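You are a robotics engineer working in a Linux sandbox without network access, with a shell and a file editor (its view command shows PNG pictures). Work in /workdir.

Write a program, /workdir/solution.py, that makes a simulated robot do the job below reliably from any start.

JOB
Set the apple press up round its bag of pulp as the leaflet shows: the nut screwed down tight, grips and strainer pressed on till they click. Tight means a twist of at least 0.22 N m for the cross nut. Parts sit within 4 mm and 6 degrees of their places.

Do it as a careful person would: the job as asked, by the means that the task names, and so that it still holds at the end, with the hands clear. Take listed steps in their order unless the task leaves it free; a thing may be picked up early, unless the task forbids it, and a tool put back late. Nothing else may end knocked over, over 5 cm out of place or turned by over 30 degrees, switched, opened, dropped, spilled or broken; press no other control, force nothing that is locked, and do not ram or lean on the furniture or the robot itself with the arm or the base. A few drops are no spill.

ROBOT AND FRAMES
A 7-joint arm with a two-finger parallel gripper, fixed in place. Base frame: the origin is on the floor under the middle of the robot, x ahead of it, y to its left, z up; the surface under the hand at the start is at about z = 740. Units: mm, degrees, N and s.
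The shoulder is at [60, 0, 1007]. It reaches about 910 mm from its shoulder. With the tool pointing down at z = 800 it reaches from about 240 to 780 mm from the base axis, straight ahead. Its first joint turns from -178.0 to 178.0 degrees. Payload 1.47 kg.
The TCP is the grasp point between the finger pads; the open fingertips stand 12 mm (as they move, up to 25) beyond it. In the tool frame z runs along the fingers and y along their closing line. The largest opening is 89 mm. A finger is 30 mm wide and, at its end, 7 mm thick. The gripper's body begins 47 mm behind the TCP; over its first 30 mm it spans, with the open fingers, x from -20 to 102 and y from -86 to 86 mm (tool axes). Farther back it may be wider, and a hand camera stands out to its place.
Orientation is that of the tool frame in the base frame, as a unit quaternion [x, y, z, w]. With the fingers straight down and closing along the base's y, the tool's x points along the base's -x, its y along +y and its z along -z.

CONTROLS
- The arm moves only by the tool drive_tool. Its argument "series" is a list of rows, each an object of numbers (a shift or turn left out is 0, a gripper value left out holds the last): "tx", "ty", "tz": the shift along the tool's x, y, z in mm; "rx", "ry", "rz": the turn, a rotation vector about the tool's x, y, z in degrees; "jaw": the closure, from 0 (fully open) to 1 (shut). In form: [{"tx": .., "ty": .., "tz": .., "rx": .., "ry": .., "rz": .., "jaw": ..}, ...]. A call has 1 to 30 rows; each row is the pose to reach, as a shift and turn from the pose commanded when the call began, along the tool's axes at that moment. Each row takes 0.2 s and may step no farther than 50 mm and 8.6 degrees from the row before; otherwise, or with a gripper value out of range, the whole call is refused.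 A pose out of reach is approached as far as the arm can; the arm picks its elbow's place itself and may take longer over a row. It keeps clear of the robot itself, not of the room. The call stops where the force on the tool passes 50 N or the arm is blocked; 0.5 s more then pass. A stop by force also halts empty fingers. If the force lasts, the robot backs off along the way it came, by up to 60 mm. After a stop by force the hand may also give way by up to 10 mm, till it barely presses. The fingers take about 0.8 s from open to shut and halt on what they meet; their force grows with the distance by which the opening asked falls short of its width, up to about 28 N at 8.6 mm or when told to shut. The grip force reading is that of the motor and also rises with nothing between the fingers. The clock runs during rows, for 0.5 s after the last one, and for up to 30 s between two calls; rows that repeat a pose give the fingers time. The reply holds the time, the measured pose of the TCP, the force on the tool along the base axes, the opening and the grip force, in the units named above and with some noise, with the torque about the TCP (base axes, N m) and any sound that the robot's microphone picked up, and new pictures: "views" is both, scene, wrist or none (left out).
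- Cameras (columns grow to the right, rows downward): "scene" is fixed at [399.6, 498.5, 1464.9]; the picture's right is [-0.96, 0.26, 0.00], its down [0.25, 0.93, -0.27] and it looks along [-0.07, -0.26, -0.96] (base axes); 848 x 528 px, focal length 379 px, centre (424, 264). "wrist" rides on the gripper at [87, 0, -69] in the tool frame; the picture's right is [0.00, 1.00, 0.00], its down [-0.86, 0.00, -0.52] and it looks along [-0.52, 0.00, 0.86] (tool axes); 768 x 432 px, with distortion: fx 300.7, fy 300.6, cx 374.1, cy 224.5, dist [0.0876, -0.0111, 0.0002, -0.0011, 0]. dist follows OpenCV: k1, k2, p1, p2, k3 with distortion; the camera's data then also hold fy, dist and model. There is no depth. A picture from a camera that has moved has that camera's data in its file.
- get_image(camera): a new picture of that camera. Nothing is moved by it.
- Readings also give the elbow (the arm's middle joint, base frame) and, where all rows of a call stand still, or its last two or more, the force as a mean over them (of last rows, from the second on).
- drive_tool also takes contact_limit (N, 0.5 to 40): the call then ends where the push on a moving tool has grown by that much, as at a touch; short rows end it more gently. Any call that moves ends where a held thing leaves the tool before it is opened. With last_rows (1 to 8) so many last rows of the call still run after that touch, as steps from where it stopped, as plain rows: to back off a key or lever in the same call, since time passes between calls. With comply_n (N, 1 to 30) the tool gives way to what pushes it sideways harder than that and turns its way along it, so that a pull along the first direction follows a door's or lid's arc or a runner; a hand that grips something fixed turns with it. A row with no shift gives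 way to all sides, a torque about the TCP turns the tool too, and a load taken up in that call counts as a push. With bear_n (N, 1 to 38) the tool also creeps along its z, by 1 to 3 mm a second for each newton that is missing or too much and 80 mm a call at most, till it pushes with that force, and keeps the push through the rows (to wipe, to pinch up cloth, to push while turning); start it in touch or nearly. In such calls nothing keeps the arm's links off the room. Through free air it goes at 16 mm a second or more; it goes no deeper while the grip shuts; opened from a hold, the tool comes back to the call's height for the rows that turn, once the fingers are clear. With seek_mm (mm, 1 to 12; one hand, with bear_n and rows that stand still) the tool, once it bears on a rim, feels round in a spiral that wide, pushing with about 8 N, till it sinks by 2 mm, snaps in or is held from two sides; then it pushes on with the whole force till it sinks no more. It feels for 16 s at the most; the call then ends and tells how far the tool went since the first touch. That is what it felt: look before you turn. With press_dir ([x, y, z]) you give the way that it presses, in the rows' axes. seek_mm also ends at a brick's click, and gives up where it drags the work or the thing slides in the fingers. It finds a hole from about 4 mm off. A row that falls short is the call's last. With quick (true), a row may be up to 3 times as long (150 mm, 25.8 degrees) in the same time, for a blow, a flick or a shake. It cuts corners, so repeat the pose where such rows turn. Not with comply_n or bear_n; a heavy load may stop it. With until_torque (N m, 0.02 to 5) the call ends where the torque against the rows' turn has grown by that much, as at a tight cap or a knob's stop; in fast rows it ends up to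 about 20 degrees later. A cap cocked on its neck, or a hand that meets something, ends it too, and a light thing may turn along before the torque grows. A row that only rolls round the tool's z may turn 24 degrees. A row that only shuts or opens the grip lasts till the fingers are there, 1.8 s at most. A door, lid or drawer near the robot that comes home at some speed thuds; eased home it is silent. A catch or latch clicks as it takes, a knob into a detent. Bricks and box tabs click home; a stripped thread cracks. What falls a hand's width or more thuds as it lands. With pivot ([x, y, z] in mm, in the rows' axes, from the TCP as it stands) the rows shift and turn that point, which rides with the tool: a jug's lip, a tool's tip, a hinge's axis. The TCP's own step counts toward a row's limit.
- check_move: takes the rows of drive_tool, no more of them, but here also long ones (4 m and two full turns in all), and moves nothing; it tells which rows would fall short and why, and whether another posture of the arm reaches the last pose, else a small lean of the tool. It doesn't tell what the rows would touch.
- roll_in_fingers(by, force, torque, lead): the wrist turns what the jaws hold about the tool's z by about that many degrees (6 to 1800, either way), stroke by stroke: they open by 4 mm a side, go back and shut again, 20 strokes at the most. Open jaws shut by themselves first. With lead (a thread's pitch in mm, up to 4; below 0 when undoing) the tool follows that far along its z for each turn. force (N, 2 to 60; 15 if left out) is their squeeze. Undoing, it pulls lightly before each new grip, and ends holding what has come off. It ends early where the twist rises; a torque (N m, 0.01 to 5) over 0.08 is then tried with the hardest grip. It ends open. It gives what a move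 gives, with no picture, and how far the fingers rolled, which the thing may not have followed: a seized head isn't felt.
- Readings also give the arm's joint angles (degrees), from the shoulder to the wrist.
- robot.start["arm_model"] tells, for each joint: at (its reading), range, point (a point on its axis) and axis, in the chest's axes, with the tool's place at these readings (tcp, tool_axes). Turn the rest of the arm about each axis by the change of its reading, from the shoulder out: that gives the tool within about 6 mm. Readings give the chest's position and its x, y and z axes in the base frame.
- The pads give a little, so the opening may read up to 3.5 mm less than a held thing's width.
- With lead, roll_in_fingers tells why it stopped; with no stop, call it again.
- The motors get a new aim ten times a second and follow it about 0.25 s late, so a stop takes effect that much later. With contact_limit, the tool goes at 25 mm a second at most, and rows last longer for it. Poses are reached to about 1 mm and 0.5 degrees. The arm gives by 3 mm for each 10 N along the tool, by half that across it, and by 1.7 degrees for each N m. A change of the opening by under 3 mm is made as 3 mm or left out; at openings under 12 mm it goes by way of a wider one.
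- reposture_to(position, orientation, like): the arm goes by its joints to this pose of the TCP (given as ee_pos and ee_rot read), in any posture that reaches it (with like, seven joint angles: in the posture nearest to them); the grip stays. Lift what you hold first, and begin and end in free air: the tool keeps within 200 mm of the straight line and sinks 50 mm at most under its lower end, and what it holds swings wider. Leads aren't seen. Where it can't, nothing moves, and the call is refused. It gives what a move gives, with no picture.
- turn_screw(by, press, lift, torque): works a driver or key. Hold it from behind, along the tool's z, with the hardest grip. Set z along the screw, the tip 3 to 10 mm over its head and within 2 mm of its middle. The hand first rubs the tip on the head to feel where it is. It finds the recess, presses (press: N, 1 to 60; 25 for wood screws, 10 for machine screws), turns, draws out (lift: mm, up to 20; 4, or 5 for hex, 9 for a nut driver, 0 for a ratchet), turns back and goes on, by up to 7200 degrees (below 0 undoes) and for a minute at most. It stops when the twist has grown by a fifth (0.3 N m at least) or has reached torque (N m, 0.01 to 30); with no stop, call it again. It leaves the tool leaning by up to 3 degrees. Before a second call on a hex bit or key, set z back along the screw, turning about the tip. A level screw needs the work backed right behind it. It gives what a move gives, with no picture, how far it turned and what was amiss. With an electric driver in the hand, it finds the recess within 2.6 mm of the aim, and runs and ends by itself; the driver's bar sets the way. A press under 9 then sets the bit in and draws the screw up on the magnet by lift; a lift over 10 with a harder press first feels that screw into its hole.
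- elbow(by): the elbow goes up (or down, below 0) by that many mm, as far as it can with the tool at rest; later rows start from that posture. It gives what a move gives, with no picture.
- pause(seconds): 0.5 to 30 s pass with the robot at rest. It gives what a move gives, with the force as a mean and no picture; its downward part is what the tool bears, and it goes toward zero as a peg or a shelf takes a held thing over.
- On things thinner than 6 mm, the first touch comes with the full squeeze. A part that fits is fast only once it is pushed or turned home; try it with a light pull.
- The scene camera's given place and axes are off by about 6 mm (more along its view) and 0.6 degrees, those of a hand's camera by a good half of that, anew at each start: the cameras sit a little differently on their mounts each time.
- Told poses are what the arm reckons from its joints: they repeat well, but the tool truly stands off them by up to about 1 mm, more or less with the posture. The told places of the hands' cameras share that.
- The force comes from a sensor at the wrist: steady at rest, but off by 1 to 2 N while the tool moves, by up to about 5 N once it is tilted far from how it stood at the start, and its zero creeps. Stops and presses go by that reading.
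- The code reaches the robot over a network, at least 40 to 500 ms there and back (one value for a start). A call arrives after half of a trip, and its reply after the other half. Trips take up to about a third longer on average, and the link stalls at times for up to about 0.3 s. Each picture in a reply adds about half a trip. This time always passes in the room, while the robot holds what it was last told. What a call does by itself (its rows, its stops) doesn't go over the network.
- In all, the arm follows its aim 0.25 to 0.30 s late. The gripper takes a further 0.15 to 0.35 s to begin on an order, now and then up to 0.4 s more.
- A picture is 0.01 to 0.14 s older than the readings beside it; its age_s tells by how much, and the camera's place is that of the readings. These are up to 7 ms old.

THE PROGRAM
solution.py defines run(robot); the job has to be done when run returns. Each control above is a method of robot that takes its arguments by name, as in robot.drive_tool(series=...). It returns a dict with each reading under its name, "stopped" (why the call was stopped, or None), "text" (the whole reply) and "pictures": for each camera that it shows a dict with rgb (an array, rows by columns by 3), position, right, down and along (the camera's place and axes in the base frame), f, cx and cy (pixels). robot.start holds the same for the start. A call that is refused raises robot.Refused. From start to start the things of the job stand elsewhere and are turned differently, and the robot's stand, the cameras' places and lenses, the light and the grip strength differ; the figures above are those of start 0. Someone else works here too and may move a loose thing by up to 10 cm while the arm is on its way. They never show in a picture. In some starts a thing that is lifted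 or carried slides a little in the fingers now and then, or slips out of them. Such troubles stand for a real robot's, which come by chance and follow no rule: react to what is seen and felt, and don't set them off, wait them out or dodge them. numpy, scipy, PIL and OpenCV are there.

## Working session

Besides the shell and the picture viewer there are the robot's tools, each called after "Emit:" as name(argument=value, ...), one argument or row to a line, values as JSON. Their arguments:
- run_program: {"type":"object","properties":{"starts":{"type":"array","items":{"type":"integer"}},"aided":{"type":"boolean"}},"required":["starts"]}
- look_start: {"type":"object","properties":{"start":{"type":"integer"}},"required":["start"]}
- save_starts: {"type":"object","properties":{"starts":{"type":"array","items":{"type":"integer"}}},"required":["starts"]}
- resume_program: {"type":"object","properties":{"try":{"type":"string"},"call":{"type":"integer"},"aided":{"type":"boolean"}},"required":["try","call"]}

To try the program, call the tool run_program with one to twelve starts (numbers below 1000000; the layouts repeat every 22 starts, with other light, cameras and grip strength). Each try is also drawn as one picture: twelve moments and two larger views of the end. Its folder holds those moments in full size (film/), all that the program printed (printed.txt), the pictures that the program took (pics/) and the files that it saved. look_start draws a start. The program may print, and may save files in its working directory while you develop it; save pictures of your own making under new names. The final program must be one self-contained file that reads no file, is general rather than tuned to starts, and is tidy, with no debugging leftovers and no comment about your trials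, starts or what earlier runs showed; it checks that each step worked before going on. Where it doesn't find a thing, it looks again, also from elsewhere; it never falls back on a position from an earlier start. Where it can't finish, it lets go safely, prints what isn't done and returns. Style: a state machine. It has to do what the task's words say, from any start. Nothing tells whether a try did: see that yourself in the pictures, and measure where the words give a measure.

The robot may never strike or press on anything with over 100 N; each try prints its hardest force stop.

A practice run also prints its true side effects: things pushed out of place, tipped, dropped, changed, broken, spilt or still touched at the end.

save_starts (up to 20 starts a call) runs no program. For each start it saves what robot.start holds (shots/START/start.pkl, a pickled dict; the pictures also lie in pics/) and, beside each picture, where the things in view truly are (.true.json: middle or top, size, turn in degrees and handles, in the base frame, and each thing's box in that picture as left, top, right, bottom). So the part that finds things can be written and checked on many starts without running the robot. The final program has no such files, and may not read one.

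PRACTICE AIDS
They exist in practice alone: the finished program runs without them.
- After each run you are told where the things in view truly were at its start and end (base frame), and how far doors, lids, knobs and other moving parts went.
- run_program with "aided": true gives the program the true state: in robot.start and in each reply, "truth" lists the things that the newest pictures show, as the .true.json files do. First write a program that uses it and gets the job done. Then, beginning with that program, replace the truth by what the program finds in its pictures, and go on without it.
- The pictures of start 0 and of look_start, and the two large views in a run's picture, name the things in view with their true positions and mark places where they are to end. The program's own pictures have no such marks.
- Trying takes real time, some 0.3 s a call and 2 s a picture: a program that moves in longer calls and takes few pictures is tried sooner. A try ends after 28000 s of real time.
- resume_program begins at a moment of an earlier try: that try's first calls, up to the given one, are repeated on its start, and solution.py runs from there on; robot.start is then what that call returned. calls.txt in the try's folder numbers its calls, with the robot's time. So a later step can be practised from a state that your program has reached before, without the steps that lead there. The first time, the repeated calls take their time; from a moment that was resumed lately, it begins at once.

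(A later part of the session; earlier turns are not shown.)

```bash
cd /workdir; ls; wc -l src/*.py; cat src/a_geometry.py src/b_parts.py
```

```text
__pycache__
build.sh
dev
lg
pics
runs
shots
solution.py
src
start0
tmp
  176 src/a_geometry.py
  189 src/b_parts.py
  259 src/c_pictures.py
  219 src/d_finding.py
  211 src/e_arm.py
  280 src/f_planning.py
   74 src/g_steps.py
  478 src/h_job.py
 1886 total
"""Sets the apple press up round its bag of pulp, in the leaflet's order.

Lengths are in mm and angles in degrees; a pose is a 4 x 4 matrix in the base frame.
"""
import itertools

import cv2
import numpy as np
from scipy.spatial import ConvexHull
from scipy.spatial.transform import Rotation

BENCH_Z = 740.0
BENCH, WOOD, RED, GREEN, YELLOW, BLUE, DARK, WHITE, CLOTH, STEEL = range(10)


class Trouble(Exception):
    """A step didn't go as it should."""


# ---------------------------------------------------------------- poses

def shift(x=0.0, y=0.0, z=0.0):
    T = np.eye(4)
    T[:3, 3] = x, y, z
    return T


def turn(x=0.0, y=0.0, z=0.0):
    """The pose of a rotation vector."""
    T = np.eye(4)
    T[:3, :3] = cv2.Rodrigues(np.radians([x, y, z]))[0]
    return T


def nudge(v):
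    return shift(*v[:3]) @ turn(*v[3:6])


def about(point, motion):
    """The motion, made about this point."""
    return shift(*point) @ motion @ shift(*-np.asarray(point))


def inverse(T):
    out = np.eye(4)
    out[:3, :3] = T[:3, :3].T
    out[:3, 3] = -T[:3, :3].T @ T[:3, 3]
    return out


def apply(T, points):
    return np.asarray(points, float) @ T[:3, :3].T + T[:3, 3]


def as_vector(T):
    """The shift and rotation vector that nudge() turns into T."""
    return np.r_[T[:3, 3], Rotation.from_matrix(T[:3, :3]).as_rotvec(degrees=True)]


def length(v):
    return np.linalg.norm(v, axis=-1)


def unit(v):
    return v / np.maximum(length(v), 1e-9)[..., None]


def wrap(angle):
    return (angle + 180.0) % 360.0 - 180.0


def bearing(v):
    return np.degrees(np.arctan2(v[1], v[0]))


def angle_between(a, b):
    return np.degrees(np.arccos(np.clip(unit(a) @ unit(b), -1, 1)))


def blend(A, B, share):
    """The pose that share of the way from A to B."""
    return A @ nudge(as_vector(inverse(A) @ B) * share)


# ---------------------------------------------------------------- shapes

def arc(radius, first=0.0, last=360.0, centre=(0.0, 0.0)):
    count = int(np.ceil(abs(last - first) / np.clip(55 / np.sqrt(radius), 5, 20)))
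    a = np.radians(np.linspace(first, last, count + 1))
    return np.c_[np.cos(a), np.sin(a)] * radius + centre


def level(outline, z):
    return np.c_[outline, np.full(len(outline), float(z))]


def prism(outline, low, high):
    return np.r_[level(outline, low), level(outline, high)]


def box(xs, ys, zs):
    return np.array(list(itertools.product(xs, ys, zs)), float)


def lathe(*rings, centre=(0.0, 0.0)):
    """A convex turned body from (radius, height) pairs."""
    angles = np.radians(np.arange(0.5, 24, 1 if rings[0][0] < 20 else 0.5) * 15)
    circle = np.c_[np.cos(angles), np.sin(angles)]
    return np.vstack([level(circle * radius + centre, z) for radius, z in rings])


def sector(inner, outer, first, last, low, high):
    return prism(np.r_[arc(outer, first, last), arc(inner, first, last)[[0, -1]]], low, high)


class Shape:
    """A rigid thing made of convex solids, each (corners, colour), and of marks on its faces,
    each (line, normal).  It knows its edges, what it hides and how far points are from it."""

    def __init__(self, solids, marks=(), step=3.0):
        hulls = [ConvexHull(corners) for corners, _ in solids]
        faces = [np.unique(hull.equations.round(5) + 0.0, axis=0) for hull in hulls]
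        self.solids = [(hull.points[hull.vertices], colour) for hull, (_, colour) in zip(hulls, solids)]
        self.planes = np.vstack(faces).astype(np.float32)
        self.firsts = np.cumsum([0] + [len(f) for f in faces[:-1]])
        self.palette = sorted({colour for _, colour in solids} - {STEEL}) or [STEEL]
        self.corners = np.vstack([corners for corners, _ in self.solids])
        self.low, self.high = self.corners.min(0), self.corners.max(0)
        self.middle = (self.low + self.high) / 2
        self.radius = length(self.corners - self.middle).max()
        edges = [edge for hull, (_, colour) in zip(hulls, solids) for edge in self._edges(hull, colour)]
        edges += [(a, b, normal, normal, -1, True) for line, normal in marks for a, b in zip(line, line[1:])]
        self._sample(edges, step)

    @staticmethod
    def _edges(hull, colour):
        for i, (triangle, neighbours) in enumerate(zip(hull.simplices, hull.neighbors)):
            for k, j in enumerate(neighbours):
                one, other = hull.equations[i, :3], hull.equations[j, :3]
                if i < j and one @ other < 0.99995:
                    a, b = hull.points[np.delete(triangle, k)]
                    yield a, b, one, other, colour, one @ other < 0.6

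    def _sample(self, edges, step):
        rows = []
        for a, b, one, other, colour, sharp in edges:
            count = max(1, int(round(length(b - a) / step)))
            for share in (np.arange(count) + 0.5) / count:
                rows.append(np.r_[a + (b - a) * share, unit(b - a), one, other, colour, sharp])
        rows = np.array(rows)
        point, one, other = rows[:, 0:3], rows[:, 6:9], rows[:, 9:12]
        cosine = (one * other).sum(1, keepdims=True)
        bare = np.ones(len(rows), bool)
        for normal, away in ((one, other), (other, one)):
            bare &= self.distance(point + 0.2 * normal - 0.3 * unit(away - cosine * normal)) > 0
        rows = rows[bare]
        self.points, self.tangents = rows[:, 0:3], rows[:, 3:6]
        self.normals = rows[:, 6:12].reshape(-1, 2, 3)
        self.colours, self.sharp = rows[:, 12].astype(int), rows[:, 13] > 0

    def distance(self, points):
        """A lower bound of each point's distance; below 0 inside."""
        height = points.astype(np.float32) @ self.planes[:, :3].T + self.planes[:, 3]
        return np.maximum.reduceat(height, self.firsts, axis=1).min(1)

    def first_hit(self, eye, points):
        """For the rays from the eye through the points: the share of the way at which each
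        meets the shape (infinite if it doesn't), and the colour that it meets."""
        height = self.planes[:, :3] @ eye.astype(np.float32) + self.planes[:, 3]
        slope = (points - eye).astype(np.float32) @ self.planes[:, :3].T
        slope[slope == 0] = 1e-9
        share = -height / slope
        enter = np.maximum.reduceat(np.where(slope < 0, share, 0), self.firsts, axis=1)
        leave = np.minimum.reduceat(np.where(slope > 0, share, np.inf), self.firsts, axis=1)
        enter[enter >= leave] = np.inf
        return enter.min(1), np.array([colour for _, colour in self.solids])[enter.argmin(1)]


# ---------------------------------------------------------------- the press and its parts
# A part's origin lies in its underside as assembled.  The press's origin is on the bench
# under the spindle, with the spout toward -x.

UP = np.array([0.0, 0.0, 1.0])
TRAY_Z, BAG_Z, SPINDLE_Z = 70.0, 150.0, 282.0
CRIB, PIN_Y, PEG_X, HUB_RADIUS, OUTLET_X, DISH_X = 38.0, 100.0, 58.0, 15.0, -138.7, -164.0


def ring(radius, z, centre=(0.0, 0.0), normal=UP):
    return level(arc(radius, centre=centre), z), normal


def press_shape():
    tray, rim = (TRAY_Z - 6, TRAY_Z), (TRAY_Z - 6, TRAY_Z + 12)
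    solids = [(prism(arc(116.7), *tray), WHITE),
              (prism(arc(68), TRAY_Z, BAG_Z - 2), CLOTH),
              (box((-162, -110), (-25, 25), tray), WHITE),
              (box((-162, -159), (-25, 25), rim), WHITE),
              (box((-112.7, -108.7), (-33.7, 33.7), (0, 6)), DARK)]
    solids += [(sector(114, 117, a, a + 10.6, *rim), WHITE) for a in np.arange(32) * 10.5 - 168]
    marks = [ring(6.8, TRAY_Z, (OUTLET_X, 0))]
    for side, colour in ((1, GREEN), (-1, RED)):
        solids += [(box((-162, -113), (22 * side, 25 * side), rim), WHITE),
                   (box((-200, -110), (29.7 * side, 33.7 * side), (0, 6)), DARK),
                   (prism(arc(8.5, centre=(0, PIN_Y * side)), TRAY_Z, TRAY_Z + 20), WHITE)]
        marks.append(ring(5.2, TRAY_Z + 20, (0, PIN_Y * side)))
        solids += [(sector(89.4, 100.2, a, a + 10, TRAY_Z - 1, TRAY_Z + 0.4) * [side, side, 1], colour)
                   for a in range(-60, 60, 10)]
    return Shape(solids, marks, step=5)


def feet_shape():
    return Shape([(apply(turn(z=a), corners), DARK) for a in (45, 135, 225, 315)
                  for corners in (box((112, 152), (-13, 13), (0, 10)), box((90, 128), (-8, 8), (5, 64)))], step=8)


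def basket_shape(colour, lug_top):
    solids = [(sector(76.7, 84, 16.3 * k - 6.6, 16.3 * k + 6.6, 0, 105), WOOD) for k in range(-5, 6)]
    solids.append((box((71, 80), (-6.3, 6.3), (0, 105)), WOOD))
    solids += [(sector(84, 86, a, a + 11, low, low + 21), colour)
               for a in range(-88, 88, 11) for low in (15.5, 65.5)]
    marks = []
    for side in (1, -1):
        web = np.array([[4, 85.5], [22, 82.5], [6.8, 104.2], [4, 100]]) * [1, side]
        solids += [(lathe((8, lug_top - 10), (8, lug_top), centre=(0, PIN_Y * side)), colour),
                   (prism(web, lug_top - 10, lug_top), colour)]
        marks.append(ring(5.0, lug_top, (0, PIN_Y * side)))
    return Shape(solids, marks, step=4)


def notched_bar(reach, low, high, underneath):
    """The solids and marks of a bar along x with two bevelled notches on top, and maybe underneath."""
    bevel, depth, half = 1.2, 4.0, (-11, 11)
    inner, outer, foot = CRIB - 11.5, CRIB + 11.5, low + bevel * underneath
    solids = [box((-reach, reach), half, (low + depth * underneath, high - depth))]
    solids += [np.r_[box((a, b), half, (foot, high - bevel)), box((a + bevel, b - bevel), half, (low, high))]
               for a, b in ((-reach, -outer), (-inner, inner), (outer, reach))]
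    marks = []
    for side, (x, out) in itertools.product((1, -1), ((reach, 1), (outer, -1), (inner, 1))):
        base = (x + 0.05 * out, (foot if x == reach else high - depth) + 0.05, (out, 0, 0.5 * (x < reach)))
        for at, z, normal in ((x - bevel * out, high, UP), (x, high - bevel, (out, 0, 0.4)), base):
            marks.append((box((side * at,), half, (z,)), unit(np.multiply(normal, (side, 1, 1)))))
    return [(corners, WOOD) for corners in solids], marks


def half_plate_shape():
    batten, (solids, marks) = shift(CRIB) @ turn(z=90), notched_bar(55, 13.55, 36, False)
    solids = [(apply(batten, corners), WOOD) for corners, _ in solids] + [(box((7.3, 69.1), (-9, 9), (0, 13.6)), WOOD)]
    solids += [(prism(np.r_[arc(74.4, 6.0, 89.3), [[0.9, 7.8]]] * [1, side], 0, 13.6), WOOD) for side in (1, -1)]
    return Shape(solids, [(apply(batten, line), batten[:3, :3] @ normal) for line, normal in marks])


def nut_shape():
    bar = np.r_[box((-68.6, 68.6), (-7.6, 7.6), (9.5, 17.8)), box((-68.6, 68.6), (-6.2, 6.2), (8.1, 19.2))]
    solids, marks = [(lathe((HUB_RADIUS, 0), (HUB_RADIUS, 24)), DARK), (bar, DARK)], [ring(6.6, 24), ring(6.6, 0, normal=-UP)]
    for centre in ((-PEG_X, 0), (PEG_X, 0)):
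        solids.append((lathe((4.9, 18), (4.9, 37.8), (3.7, 39.8), centre=centre), STEEL))
        marks.append(ring(3.7, 39.9, centre))
    return Shape(solids, marks, step=2)


def dish_shape():
    angles = np.radians([90 * corner + a for corner in range(4) for a in (0.1, 30, 60, 89.9)])
    outward = np.c_[np.cos(angles), np.sin(angles)]
    profile = ((7.5, 0), (9.5, 2), (9.5, 42.9), (8.4, 44), (7.9, 44), (6.7, 42.8), (6.7, 3))
    ribs = np.stack([level(np.sign(outward) * [40.5, 18.5] + radius * outward, z) for radius, z in profile], 1)
    walls = [np.r_[one, other] for one, other in zip(ribs, np.roll(ribs, 1, 0))]
    return Shape([(corners, BLUE) for corners in (prism(ribs[:, 0, :2], 0, 3), *walls)])


FEET = feet_shape()
RACK_HOLES, RACK_SEATS = (-55.0, 0.0, 55.0), {"pin": 4.0, "strainer": 31.0}
SHAPES = {
    "green half": basket_shape(GREEN, 76.0),
    "red half": basket_shape(RED, 86.8),
    "pin": Shape([(lathe((3.1, 0), (3.1, 80)), STEEL), (lathe((7.9, 79), (7.9, 97)), YELLOW),
                  (lathe((9.4, 96), (9.4, 100.5), (8, 102)), YELLOW)], step=2),
    "half plate": half_plate_shape(),
    "block": Shape(*notched_bar(60, 0, 24, True)),
    "thrust plate": Shape([(lathe((52, 0), (52, 7.8)), RED), (lathe((16.8, 7), (16.8, 26)), RED)],
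                          [ring(7, 26), ring(7, 0, normal=-UP)]),
    "nut": nut_shape(),
    "grip": Shape([(lathe((12, 0), (12, 36), (10.5, 41), (6, 44)), YELLOW)], [ring(5.2, 0, normal=-UP)], step=2),
    "dish": dish_shape(),
    "strainer": Shape([(lathe((6.6, 0), (6.6, 13)), STEEL), (lathe((13.8, 12), (13.8, 36.5), (8, 41)), STEEL)], step=2),
    "rack": Shape([(box((-80, 80), (-18, 18), (0, 43)), WOOD)]),
    "press": press_shape(),
    "spindle": Shape([(lathe((5.8, BAG_Z - 3), (5.8, SPINDLE_Z - 2), (4, SPINDLE_Z)), STEEL)], step=2),
}


def resting(shape, down):
    """The pose in which a shape lies on a level at z = 0, with about this side of it down."""
    hull = ConvexHull(shape.corners)
    bodies = [ConvexHull(corners) for corners, _ in shape.solids]
    weight = np.average([body.points.mean(0) for body in bodies], axis=0, weights=[body.volume for body in bodies])
    facing = hull.equations[:, :3] @ unit(np.array(down, float))
    faces = hull.equations[facing > facing.max() - 0.12]
    face = faces[np.argmax(faces[:, :3] @ (weight + unit(np.array(down, float))) + faces[:, 3])]
    pose = np.eye(4)
    pose[:3, :3] = Rotation.align_vectors([-UP], [face[:3]])[0].as_matrix()
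    return shift(*-apply(pose, shape.middle)[:2], -face[3]) @ pose


# The sides on which a part may lie, the likely ones first.
SIDES = {"green half": [-UP, UP, (1, 0, 0), (-1, 0, 0)], "red half": [-UP, UP, (1, 0, 0), (-1, 0, 0)],
         "half plate": [-UP, UP, (-1, 0, 0.5)], "block": [-UP, (0, 1, 0), (1, 0, 0)], "thrust plate": [-UP, (1, 0, 2)],
         "nut": [(0, 1, 0), -UP, UP], "grip": [(1, 0, 0), -UP, UP], "dish": [-UP, (0, 1, 0), UP],
         "pin": [(1, 0, 0)], "strainer": [(1, 0, 0), UP]}
USUAL_SIDES = {"nut": 2, "grip": 2, "pin": 0, "strainer": 0}
RESTS = {kind: [resting(SHAPES[kind], side) for side in sides] for kind, sides in SIDES.items()}
RESTS.update({kind: [np.eye(4)] for kind in ("rack", "press")})


class Thing:
    """A thing of the job and where it is; it unpacks as (shape, pose).  Once it is part of
    the assembly, its seat is where it is meant to be in the press's frame."""

    def __init__(self, kind, pose):
        self.kind, self.shape, self.pose, self.seat = kind, SHAPES[kind], pose, np.eye(4)

    def __iter__(self):
        return iter((self.shape, self.pose))

    @property
    def centre(self):
        return apply(self.pose, self.shape.middle)


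# ---------------------------------------------------------------- the hand

MAX_OPENING = 89.0


def fingertip(opening):
    """How far the fingertips stand beyond the TCP."""
    return float(np.interp(opening, [0, 18, 27, 40, 54, 71, 89], [23.9, 24.8, 24.8, 23.9, 21.9, 18.1, 12]))


HAND = Shape([(np.r_[box((-20, 30), (-48, 48), (-47,)), box((-25, 31), (-52, 52), (-75, -100)),
                     box((-38, 38), (-50, 50), (-135, -160))], WHITE),
              (box((-39, 39), (-54, 39), (-160, -205)), WHITE),
              (box((-59, -24), (-26, 26), (-82, -124)), DARK),
              (apply(shift(93, 0, -79) @ turn(y=-31), box((-15, 15), (-15, 15), (-14, 8))), DARK),
              (np.r_[box((36, 44), (-7, 7), (-120, -132)), box((80, 92), (-7, 7), (-82, -92))], DARK)], step=8)
# An open finger's outline as the hand camera sees it: lines with y counted from the pad, and the way out across each.
FINGER_OUTLINE = [((-14.2, 0, -22), (-14.2, 0, 5), (-1.5, 0, 0)), ((-9, 0, 11), (9, 0, 11), (0, -1, 0)),
                  ((14, 3.3, 12.3), (14, 6.3, 12.3), (0.9, 0, 0.5)), ((15, 7.8, 9), (15, 7.8, -3), (0, 1, 0)),
                  ((14, 9.55, -8), (14, 9.6, -24), (0, 1, 0))]
FINGER_SHAPES = {}


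def finger_shape(opening):
    opening = int(round(opening))
    if opening not in FINGER_SHAPES:
        gap, tip, solids = opening / 2, fingertip(opening), []
        for side in (1, -1):
            def span(near, far):
                return side * (gap + near), side * (gap + far)
            solids += [(box((-15, 15), span(0, 7), (tip, tip - 38)), DARK),
                       (np.r_[box((-9, 9), span(6, 11), (tip - 6, tip - 30)),
                              box((-12, 12), span(6, 19), (tip - 36, tip - 50))], DARK),
                       (np.r_[box((-15, 15), span(2, 24), (tip - 42, tip - 50)),
                              box((-15, 15), span(-8, 47 - 0.05 * opening), (tip - 68, tip - 84))], DARK)]
        FINGER_SHAPES[opening] = Shape(solids, step=4)
    return FINGER_SHAPES[opening]
```

```bash
cd /workdir; cat src/c_pictures.py
```

```text
# ---------------------------------------------------------------- pictures

# Each colour is a stretch of (log red/green, log blue/green), taken from the bench's own, and a spread.
HUES = [(BENCH, (0.0, 0.0), (0.02, 0.02), 0.04), (WOOD, (0.33, -0.16), (0.47, -0.34), 0.065),
        (RED, (0.75, 0.12), (1.9, 0.0), 0.12), (GREEN, (-0.32, -0.26), (-0.75, -0.48), 0.08),
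        (YELLOW, (0.22, -0.58), (0.5, -1.6), 0.11), (BLUE, (0.02, 0.42), (-0.55, 0.75), 0.08),
        (WHITE, (0.12, 0.21), (0.19, 0.07), 0.045), (CLOTH, (0.23, -0.03), (0.255, -0.09), 0.025)]
FINGERS_IN_VIEW = (0.0, 38.0, 104.0)


class Camera:
    """What is learnt of a camera: how it truly sits against its told pose, and how the bench looks in it."""

    def __init__(self):
        self.mount = np.eye(4)
        self.bench = np.array([-0.15, -0.17, 4.95])

    def colours(self, rgb):
        """Each pixel's colour class."""
        logs = np.log(cv2.GaussianBlur(rgb, (0, 0), 0.7) + 8)
        tone = np.dstack([logs[..., 0] - logs[..., 1], logs[..., 2] - logs[..., 1], logs[..., 1]])
        red, blue = tone[..., 0], tone[..., 1]
        greenish = (np.abs(red + blue + 0.34) < 0.13) & (np.abs(red - blue) < 0.25) & (tone[..., 2] > 4.0)
        if greenish.mean() > 0.06:
            self.bench = np.median(tone[greenish], axis=0)
        tone -= self.bench.astype(np.float32)
        misfits = []
        for _, one, other, spread in HUES:
            span, off = np.float32(np.subtract(other, one)), tone[..., :2] - np.float32(one)
            misfits.append(length(off - np.clip(off @ span / (span @ span), 0, 1)[..., None] * span) / spread)
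        colours = np.array([hue[0] for hue in HUES], np.uint8)[np.argmin(misfits, axis=0)]
        colours[(colours == WHITE) & (tone[..., 2] < -0.2)] = DARK
        colours[(rgb[..., 0] > 245) & (tone[..., 1] < -0.1) & (colours != YELLOW)] = WOOD
        return colours


class Picture:
    def __init__(self, data, camera):
        self.rgb = np.asarray(data["rgb"], np.float32)
        self.camera, self.fingers = camera, []
        self.colours = camera.colours(self.rgb)
        self.told = shift(*data["position"])
        self.told[:3, :3] = Rotation.from_matrix(np.c_[data["right"], data["down"], data["along"]]).as_matrix()
        self.focal = np.array([data["f"], data.get("fy", data["f"])])
        self.centre = np.array([data["cx"], data["cy"]])
        self.lens = np.array(data.get("dist", np.zeros(5)), float)
        self.size = np.array(self.rgb.shape[1::-1])
        self.masks = {}

    @property
    def pose(self):
        return self.told @ self.camera.mount

    def mask(self, colours):
        """1 where the picture has one of the colours; steel may look white or dark."""
        key = frozenset(colours) | ({WHITE, DARK} if STEEL in colours else set())
        if key not in self.masks:
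            self.masks[key] = cv2.GaussianBlur(np.isin(self.colours, list(key)).astype(np.float32), (0, 0), 0.7)
        return self.masks[key]

    def project(self, points):
        """Where points of the base frame show; far outside the picture for those that can't."""
        local = apply(inverse(self.pose), points)
        depth = np.maximum(local[..., 2], 1.0)
        x, y = local[..., 0] / depth, local[..., 1] / depth
        k1, k2, p1, p2, k3 = self.lens
        r2 = np.minimum(x * x + y * y, 4.0)
        grow, near = 1 + r2 * (k1 + r2 * (k2 + r2 * k3)), r2 < 4.0
        bent = np.stack([x * grow + near * (2 * p1 * x * y + p2 * (r2 + 2 * x * x)),
                         y * grow + near * (p1 * (r2 + 2 * y * y) + 2 * p2 * x * y)], -1)
        return np.where(local[..., 2:] > 1.0, bent * self.focal + self.centre, -1e4)

    def holds(self, pixels, margin=2):
        return ((pixels >= margin) & (pixels <= self.size - 1 - margin)).all(-1)

    def on_level(self, pixels, z):
        """The points at height z that show at these pixels."""
        matrix = np.array([[self.focal[0], 0, self.centre[0]], [0, self.focal[1], self.centre[1]], [0, 0, 1]])
        flat = cv2.undistortPoints(np.asarray(pixels, float).reshape(-1, 1, 2), matrix, self.lens)
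        rays, eye = level(flat.reshape(-1, 2), 1) @ self.pose[:3, :3].T, self.pose[:3, 3]
        return eye + rays * ((z - eye[2]) / np.minimum(rays[:, 2], -1e-3))[:, None]

    def uncovered(self, things):
        """1 where none of the things, each (shape, pose), nor the fingers cover the picture."""
        free = np.ones(self.rgb.shape[:2], np.uint8)
        for shape, pose in [*things, *self.fingers]:
            for corners, _ in shape.solids:
                pixels = self.project(apply(pose, corners))
                pixels = pixels[self.holds(pixels, -900)]
                if len(pixels) > 2:
                    cv2.fillConvexPoly(free, cv2.convexHull(pixels.round().astype(np.int32)), 0)
        return cv2.erode(free, np.ones((5, 5), np.uint8)).astype(np.float32)


def sample(image, pixels):
    """The image's values at a two-dimensional array of pixel places."""
    return cv2.remap(image, np.ascontiguousarray(pixels, np.float32), None, cv2.INTER_LINEAR)


class Edges:
    """The edges of a shape that a picture can show past other things, each (shape, pose)."""

    def __init__(self, picture, shape, pose, others=()):
        self.picture, eye = picture, picture.pose[:3, 3]
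        local_eye = apply(inverse(pose), eye)
        facing = np.einsum("nkj,nj->nk", shape.normals, unit(local_eye - shape.points))
        outline = (facing.min(1) <= 0) & (facing.max(1) > 0)
        index = np.flatnonzero(outline | shape.sharp & (facing.min(1) > 0.2))
        index = index[picture.holds(picture.project(apply(pose, shape.points[index])), 4)]
        outward = np.cross(shape.tangents[index], shape.points[index] - local_eye)
        outward = unit(outward * np.sign((outward * shape.normals[index].sum(1)).sum(1) + 1e-9)[:, None])
        beside = outline[index] * 2.5 * length(shape.points[index] - local_eye) / picture.focal[0]
        lifted = shape.points[index] + 0.3 * unit(shape.normals[index].sum(1)) + outward * beside[:, None]
        share, behind = np.full(len(index), np.inf), np.full(len(index), BENCH)
        for screen, place in [(shape, pose), *picture.fingers, *others]:
            back = inverse(place)
            origin, targets = apply(back, eye), apply(back @ pose, lifted)
            near = length(np.cross(unit(targets - origin), screen.middle - origin)) < screen.radius
            near = np.flatnonzero(near & (share >= 1))
            if len(near):
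                met, colour = screen.first_hit(origin, targets[near])
                nearer = met < share[near]
                share[near[nearer]], behind[near[nearer]] = met[nearer], colour[nearer]
        seen = share >= 1
        index = index[seen]
        self.points, self.colours = shape.points[index], shape.colours[index]
        self.pixels = picture.project(apply(pose, self.points))
        along = unit(picture.project(apply(pose, self.points + 0.5 * shape.tangents[index])) - self.pixels)
        self.normals = along[:, ::-1] * [1, -1]
        moved = picture.project(apply(pose, self.points + 0.5 * outward[seen])) - self.pixels
        self.normals[(self.normals * moved).sum(1) < 0] *= -1
        self.outline = outline[index]
        self.standing_out = self.outline & np.isin(self.colours, shape.palette) & ~np.isin(behind[seen], shape.palette)
        self.palette = shape.palette

    def profiles(self, image, offsets):
        """The image along each normal, smoothed a little along the edge."""
        line = self.pixels[:, None] + self.normals[:, None] * offsets[None, :, None]
        side = (self.normals[:, ::-1] * [1, -1])[:, None]
        return sum(sample(image, line + k * side) for k in (-1, 0, 1)) / 3

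    def by_colour(self, reach):
        """How far along each normal the shape's colours end, and where that is found."""
        offsets = np.arange(-reach - 2.0, reach + 2.01)
        values = self.profiles(self.picture.mask(self.palette), offsets)
        off, found = best_peaks(values[:, :-2] - values[:, 2:], offsets[1:-1], reach, 0.3)
        return off, found & self.standing_out

    def by_contrast(self, reach):
        """How far along each normal the picture has an edge, and where one is found."""
        offsets = np.arange(-reach - 1.0, reach + 1.01, 0.5)
        values = self.profiles(self.picture.rgb, offsets)
        return best_peaks(length(values[:, 3:] - values[:, :-3]), (offsets[3:] + offsets[:-3]) / 2, reach, 12.0)

    def outline_marks(self):
        """Per outline point: 1 if the shape's colour is inside it and not outside, else less."""
        if not self.standing_out.any():
            return np.zeros(0)
        inside, outside = self.profiles(self.picture.mask(self.palette), np.array([-2.0, 2.5]))[self.standing_out].T
        return inside * (1 - outside)


def best_peaks(strength, offsets, reach, floor):
    """Per row, the offset of the peak that is strongest for its distance, and whether there is one."""
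    middle = strength[:, 1:-1]
    peak = (middle >= strength[:, :-2]) & (middle > strength[:, 2:]) & (middle > floor)
    merit = peak * np.sqrt(np.abs(middle)) * np.exp(-(offsets[1:-1] / reach) ** 2)
    k, rows = merit.argmax(1) + 1, np.arange(len(strength))
    before, at, after = strength[rows, k - 1], strength[rows, k], strength[rows, k + 1]
    fine = 0.5 * (after - before) / np.maximum(2 * at - before - after, 1e-6)
    return offsets[k] + np.clip(fine, -0.5, 0.5) * (offsets[1] - offsets[0]), peak.any(1)


COARSE = ((Edges.by_colour, 12), (Edges.by_colour, 7), (Edges.by_colour, 4))
WIDE = ((Edges.by_contrast, 6), (Edges.by_contrast, 4))
FINE = ((Edges.by_contrast, 3), (Edges.by_contrast, 2), (Edges.by_contrast, 1.5))


def sight_fingers(pictures, tool, opening):
    """Shifts the camera's mount till the open fingers, dark in all the pictures, show where they are.
    The tool's pose is that of the last picture."""
    picture, grey = pictures[-1], np.median([picture.rgb.mean(2) for picture in pictures], axis=0).astype(np.float32)
    rows = np.array([np.r_[point + [0, opening / 2, 0], outward] for a, b, outward in FINGER_OUTLINE
                     for point in np.linspace(a, b, 3 + int(length(np.subtract(a, b)) / 1.5))])
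    rows = np.r_[rows, rows * [1, -1, 1, 1, -1, 1]]
    points, outward = apply(tool, rows[:, :3]), rows[:, 3:] @ tool[:3, :3].T
    for step, count in ((1.0, 8), (0.4, 4), (0.1, 5), (0.03, 4)):
        steps = step * np.arange(-count, count + 1)
        shifts = box(steps, steps, 2 * steps)
        moved, across = points - (shifts @ picture.pose[:3, :3].T)[:, None], max(step, 0.4) * outward
        contrast = sample(grey, picture.project(moved + across)) - sample(grey, picture.project(moved - across))
        picture.camera.mount = picture.camera.mount @ shift(*shifts[np.sqrt(np.maximum(contrast, 0) + 2).sum(1).argmax()])


def fit(things, pictures, spread, frame, rounds, others=(), camera=None):
    """The rigid motion that lays the things' edges on those in the pictures.  It is sought in the given frame,
    with the spreads as its likely size.  With a camera, the turn of its mount about the fingers is fitted too."""
    spread = np.r_[spread, (0.3, 0.3, 0.3) if camera else ()]
    free, x = np.flatnonzero(spread), np.zeros(len(spread))
    mount = camera.mount if camera else None

    def motion(values):
        if camera:
            camera.mount = mount @ about(FINGERS_IN_VIEW, turn(*values[6:]))
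        return frame @ nudge(values) @ inverse(frame)

    def misses(values):
        moved = motion(values)
        return np.concatenate([((picture.project(apply(moved, points)) - targets) * normals).sum(1)
                               for picture, points, targets, normals in pairs])

    for search, reach in rounds:
        pairs, moved = [], motion(x)
        placed = [(shape, moved @ pose) for shape, pose in things]
        for picture, (k, (shape, pose)) in itertools.product(pictures, enumerate(things)):
            edges = Edges(picture, *placed[k], [*placed[:k], *placed[k + 1:], *others])
            if len(edges.points):
                off, found = search(edges, reach)
                targets = edges.pixels + edges.normals * off[:, None]
                pairs.append((picture, apply(pose, edges.points[found]), targets[found], edges.normals[found]))
        if sum(len(pair[1]) for pair in pairs) < 10:
            break
        miss = misses(x)
        slopes = np.array([(misses(x + 0.01 * np.eye(len(x))[k]) - miss) / 0.01 for k in free]).T
        step, prior = np.zeros(len(free)), 1 / spread[free] ** 2
        for scale in (0.6, 0.4, 0.3, 0.25, 0.25):
            weight = 0.3 / (1 + ((miss + slopes @ step) / (scale * reach)) ** 2)
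            step = -np.linalg.solve(slopes.T @ (slopes * weight[:, None]) + np.diag(prior),
                                    slopes.T @ (weight * miss) + prior * x[free])
        x[free] += step
    return motion(x)


def centre_of(shape, pose):
    return apply(pose, shape.middle)


def refine(shape, pose, pictures, spread, rounds, others=()):
    """The pose fitted to the pictures; the spreads are along and about the base's axes."""
    return fit([(shape, pose)], pictures, spread, shift(*centre_of(shape, pose)), rounds, others) @ pose


def likeness(shape, pose, pictures, others=()):
    """The share of the shape's outline that the pictures' colours bear out."""
    marks = np.concatenate([Edges(picture, shape, pose, others).outline_marks() for picture in pictures])
    return marks.sum() / (len(marks) + 4)


def support(shape, pose, pictures, others=()):
    """The share of the shape's visible edges that lie on an edge in the pictures."""
    total = count = 0
    for picture in pictures:
        edges = Edges(picture, shape, pose, others)
        if len(edges.points):
            off, found = edges.by_contrast(2)
            total, count = total + (found * np.exp(-(off / 1.2) ** 2)).sum(), count + len(off)
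    return total / (count + 4)
```

```bash
cd /workdir; cat src/d_finding.py
```

```text
# ---------------------------------------------------------------- finding things

ON_BENCH = np.array([8.0, 8.0, 0.5, 0.3, 0.3, 8.0])
NEARLY = np.array([2.0, 2.0, 0.5, 0.3, 0.3, 2.0])
SLIGHTLY = np.array([0.6, 0.6, 0.2, 0.0, 0.0, 0.2])
LOOSE = np.array([3.0, 3.0, 2.0, 3.0, 3.0, 4.0])
STOCK = {"green half": 1, "red half": 1, "rack": 1, "half plate": 2, "block": 6, "thrust plate": 1, "dish": 1,
         "nut": 1, "pin": 2, "strainer": 1, "grip": 2}


class TopView:
    """Pictures laid over each other as seen from above, in a window of a frame on the bench."""
    CELL = 3.0

    def __init__(self, pictures, frame, low, high, known=()):
        self.pictures, self.frame, self.layers = pictures, frame, {}
        self.grid = np.dstack(np.meshgrid(*[np.arange(a, b, self.CELL) for a, b in zip(low, high)]))
        self.free = [picture.uncovered(known) for picture in pictures]
        bench, seen = self.views(BENCH, 0.0)
        self.bare = 2 * (bench * seen).max(0) - seen.max(0)

    def views(self, colour, z):
        """For each picture: where the level z shows this colour, and where it shows at all."""
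        points = apply(self.frame, np.dstack([self.grid, np.full(self.grid.shape[:2], z)]))
        places = [picture.project(points) for picture in self.pictures]
        return (np.array([sample(picture.mask([colour]), at) for picture, at in zip(self.pictures, places)]),
                np.array([sample(free, at) for free, at in zip(self.free, places)]))

    def share(self, colour, z):
        """How well the pictures agree on a colour at a level."""
        if (colour, z) not in self.layers:
            shown, seen = self.views(colour, z)
            self.layers[colour, z] = (shown * seen).sum(0) / (seen.sum(0) + 0.2)
        return self.layers[colour, z]

    def largest_patch(self, cells, narrowest):
        """The places of the largest patch of these cells, without its narrow parts."""
        size = int(narrowest / self.CELL)
        cells = cv2.morphologyEx(cells.astype(np.uint8), cv2.MORPH_OPEN, np.ones((size, size), np.uint8))
        count, labels, stats, _ = cv2.connectedComponentsWithStats(cells)
        return self.grid[labels == (1 + stats[1:, cv2.CC_STAT_AREA].argmax() if count > 1 else -1)]

    def stencils(self, shape, rest):
        """Pairs of a layer and the stencil that a shape in this resting pose would fill in it."""
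        count = int(shape.radius / self.CELL) + 6
        side = np.arange(-count, count + 1) * self.CELL
        floor = level(np.dstack(np.meshgrid(side, side)).reshape(-1, 2), 0)
        share, colours = shape.first_hit(apply(inverse(rest), 8000 * UP), apply(inverse(rest), floor))
        heights = np.where(share < 1, 8000 * (1 - share), -1).reshape(len(side), -1)
        colours, covered = colours.reshape(heights.shape), heights > 0
        bands = np.floor((heights.max() - heights) / max(7, heights.max() / 8))
        groups = [covered & (colours == colour) & (bands == band) for colour in shape.palette for band in range(9)]
        groups = [group for group in groups if group.sum() > 0.025 * covered.sum()]
        total = sum(np.sqrt(group.sum()) for group in groups)
        pairs = [(self.share(colours[group][0], round(heights[group].mean())), group / np.sqrt(group.sum()) / total)
                 for group in groups]
        away = cv2.distanceTransform((~covered).astype(np.uint8), cv2.DIST_L2, 3) * self.CELL
        rim = (away > 3) & (away < 13)
        return pairs + [(self.bare, 0.25 * (rim / rim.sum() - covered / covered.sum()))]

    def guesses(self, shape, rest, count):
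        """The likeliest poses of a shape that rests so, best first."""
        pairs = self.stencils(shape, rest)
        size = len(pairs[0][1])
        yaws = np.arange(0, 360, np.clip(np.degrees(6 / shape.radius), 4, 12))
        scores = np.zeros((len(yaws), *self.bare.shape), np.float32)
        for score, yaw in zip(scores, yaws):
            spin = cv2.getRotationMatrix2D((size // 2, size // 2), -yaw, 1)
            for layer, stencil in pairs:
                score += cv2.filter2D(layer, -1, cv2.warpAffine(stencil.astype(np.float32), spin, (size, size)),
                                      borderType=cv2.BORDER_CONSTANT)
        poses, top = [], scores.max()
        while len(poses) < count and scores.max() > max(0.6 * top, 0.4):
            k, row, column = np.unravel_index(scores.argmax(), scores.shape)
            poses.append(self.frame @ shift(*self.grid[row, column]) @ turn(z=yaws[k]) @ rest)
            near = length(self.grid - self.grid[row, column]) < max(16, 0.5 * shape.radius)
            scores[:, near] *= (np.abs(wrap(2 * (yaws - yaws[k]))) > 60)[:, None]
        return poses


def nearest(pictures, point, count=4):
    """The pictures that show a point best."""
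    def cost(picture):
        pixel = picture.project(point)
        return length(picture.pose[:3, 3] - point) + 0.4 * length(pixel - picture.centre) + 1e3 * ~picture.holds(pixel)
    return sorted(pictures, key=cost)[:count]


def overlap(thing, other):
    """Whether two things reach well into each other."""
    if thing.kind in RACK_SEATS and getattr(other, "kind", None) == "rack":
        return False
    for (shape, pose), (body, place) in ((thing, other), (other, thing)):
        cores = [0.5 * (corners + corners.mean(0)) for corners, _ in shape.solids]
        if (body.distance(apply(inverse(place) @ pose, np.vstack(cores))) < -2.5).mean() > 0.06:
            return True
    return False


def in_view(thing, picture, others):
    """Whether a picture has most of a thing in it, unhidden."""
    corners = apply(thing.pose, 0.8 * thing.shape.corners + 0.2 * thing.shape.middle)
    seen, eye = picture.holds(picture.project(corners), 10), picture.pose[:3, 3]
    for shape, pose in [*picture.fingers, *others]:
        seen &= shape.first_hit(apply(inverse(pose), eye), apply(inverse(pose), corners))[0] >= 1
    return seen.mean() > 0.6


def rate(thing, pictures, others):
    """How well the pictures' colours and edges bear a thing out, from 0 to 1."""
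    return np.sqrt(likeness(*thing, pictures, others) * support(*thing, pictures, others))


def best_fit(kind, guess, pictures, others, spread=ON_BENCH):
    """A rating and a thing: the guess, or the guess turned end for end, fitted to the pictures."""
    centre = centre_of(SHAPES[kind], guess)
    pictures, rated = nearest(pictures, centre), []
    for flip in (0, 180) if kind in ("grip", "strainer", "nut") and abs(guess[2, 2]) < 0.7 else (0,):
        pose = about(centre, turn(z=flip)) @ guess
        thing = Thing(kind, refine(SHAPES[kind], pose, pictures, spread, COARSE + FINE, others))
        rated.append((rate(thing, pictures, others), thing))
    return max(rated, key=lambda pair: pair[0])


class Site:
    """What is known of the bench: the press, what stands round it, and where the parts are."""
    LIKELY = 0.42

    def __init__(self, press, pictures, shoulder):
        self.press, self.spindle, self.loose, self.fitted = press, Thing("spindle", press.pose), [], []
        self.fixtures = [(FEET, press.pose)]
        view = TopView(pictures, press.pose, (-700, -850), (700, 850), self.assembly)
        bench = view.largest_patch(view.bare > 0.5, 15)
        if len(bench) < 5000:
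            raise Trouble("the bench isn't in view")
        self.low, self.high = np.percentile(bench, [0.2, 99.8], axis=0)
        inside = ((view.grid > self.low) & (view.grid < self.high)).all(-1)
        hidden = view.largest_patch(inside & (view.bare < -0.5), 130)
        if len(hidden):
            foot = hidden[ConvexHull(hidden).vertices]
            leaflet = np.r_[level(foot, 0), level(foot + [140, 0], 270)]
            self.fixtures.append((Shape([(leaflet, WHITE)], step=12), press.pose))
        (front, right), (back, left) = self.low, self.high
        walls = [box((back, back + 300), (-900, 900), (0, 900)), box((-900, 900), (left, left + 300), (0, 900)),
                 box((front, back), (right - 400, right - 130), (0, 300))]
        self.bounds = [(Shape([(wall, WHITE)], step=100), press.pose) for wall in walls]
        self.bounds.append((Shape([(lathe((75, -400), (75, 60)), WHITE)], step=20), shift(*shoulder)))

    @property
    def bench_z(self):
        return self.press.pose[2, 3]

    @property
    def assembly(self):
        return [self.press, self.spindle, *self.fitted]

    def things(self, *but):
        return [thing for thing in [*self.assembly, *self.loose, *self.fixtures] if not any(thing is b for b in but)]

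    def on_press(self, part):
        """Whether a part lies on the press or in the dish's guide rather than free on the bench."""
        x, y, z = apply(inverse(self.press.pose), part.centre)
        return np.hypot(x, y) < 160 and z > 60 or part.kind == "dish" and np.hypot(x - DISH_X, y) < 15

    def settled(self, part):
        """The pose in which a part that was let go over the bench comes to rest; its own if it is on something else."""
        if self.on_press(part) or any(thing.kind == "rack" and gap(part, thing) < 1 for thing in self.loose):
            return part.pose
        rest = resting(part.shape, -part.pose[2, :3])
        spin = part.pose[:3, :3] @ rest[:3, :3].T
        return shift(*part.centre[:2], self.bench_z) @ turn(z=bearing(spin[:2, 0] + [spin[1, 1], -spin[0, 1]])) @ rest

    def refresh(self, picture, drift):
        """Measures anew those things of the assembly that a picture shows well: a part may shift as the next goes on."""
        for thing in self.assembly:
            others = [(shape, drift @ pose) for shape, pose in self.things(thing)]
            pose = refine(thing.shape, drift @ thing.pose, [picture], SLIGHTLY, WIDE[1:] + FINE, others)
            if len(Edges(picture, thing.shape, pose, others).points) > 30 and support(thing.shape, pose, [picture], others) > 0.55:
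                thing.pose = inverse(drift) @ pose

    def missing(self, kind):
        return STOCK[kind] - sum(thing.kind == kind for thing in self.loose + self.fitted)

    def review(self, pictures, around):
        """Forgets the loose things near a point that the pictures should show and don't.  True if there are any."""
        gone = []
        for thing in self.loose:
            others = self.things(thing)
            clear = [picture for picture in pictures if length(thing.centre - around) < 220 and in_view(thing, picture, others)]
            if clear and best_fit(thing.kind, thing.pose, clear, others, NEARLY)[0] < 0.6 * self.LIKELY:
                gone.append(thing)
        self.loose = [thing for thing in self.loose if thing not in gone]
        return bool(gone)

    def search(self, kinds, pictures, around=None, every_side=False):
        """Looks in the pictures for missing things of these kinds, all over the bench or around a point."""
        low, high = self.low, self.high
        if around is not None:
            middle = apply(inverse(self.press.pose), around)[:2]
            low, high = np.maximum(low, middle - 240), np.minimum(high, middle + 240)
        for kind in kinds:
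            if not self.missing(kind) or (high - low).min() < 30:
                continue
            view = TopView(pictures, self.press.pose, low, high, self.things())
            rests = RESTS[kind] if every_side else RESTS[kind][:USUAL_SIDES.get(kind, 1)]
            guesses = [pose for rest in rests for pose in view.guesses(SHAPES[kind], rest, 2 * self.missing(kind) + 2)]
            guesses += [rack.pose @ shift(x, 0, RACK_SEATS[kind]) for rack in self.loose for x in RACK_HOLES
                        if rack.kind == "rack" and kind in RACK_SEATS]
            self.adopt(kind, guesses, pictures, ON_BENCH)

    def adopt(self, kind, guesses, pictures, spread):
        """Takes those guesses of missing things that the pictures bear out best."""
        known = self.things()
        rated = sorted((best_fit(kind, pose, pictures, known, spread) for pose in guesses), key=lambda pair: -pair[0])
        for rating, thing in rated:
            if rating > self.LIKELY and self.missing(kind) and not any(overlap(thing, other) for other in self.things()):
                self.loose.append(thing)
```

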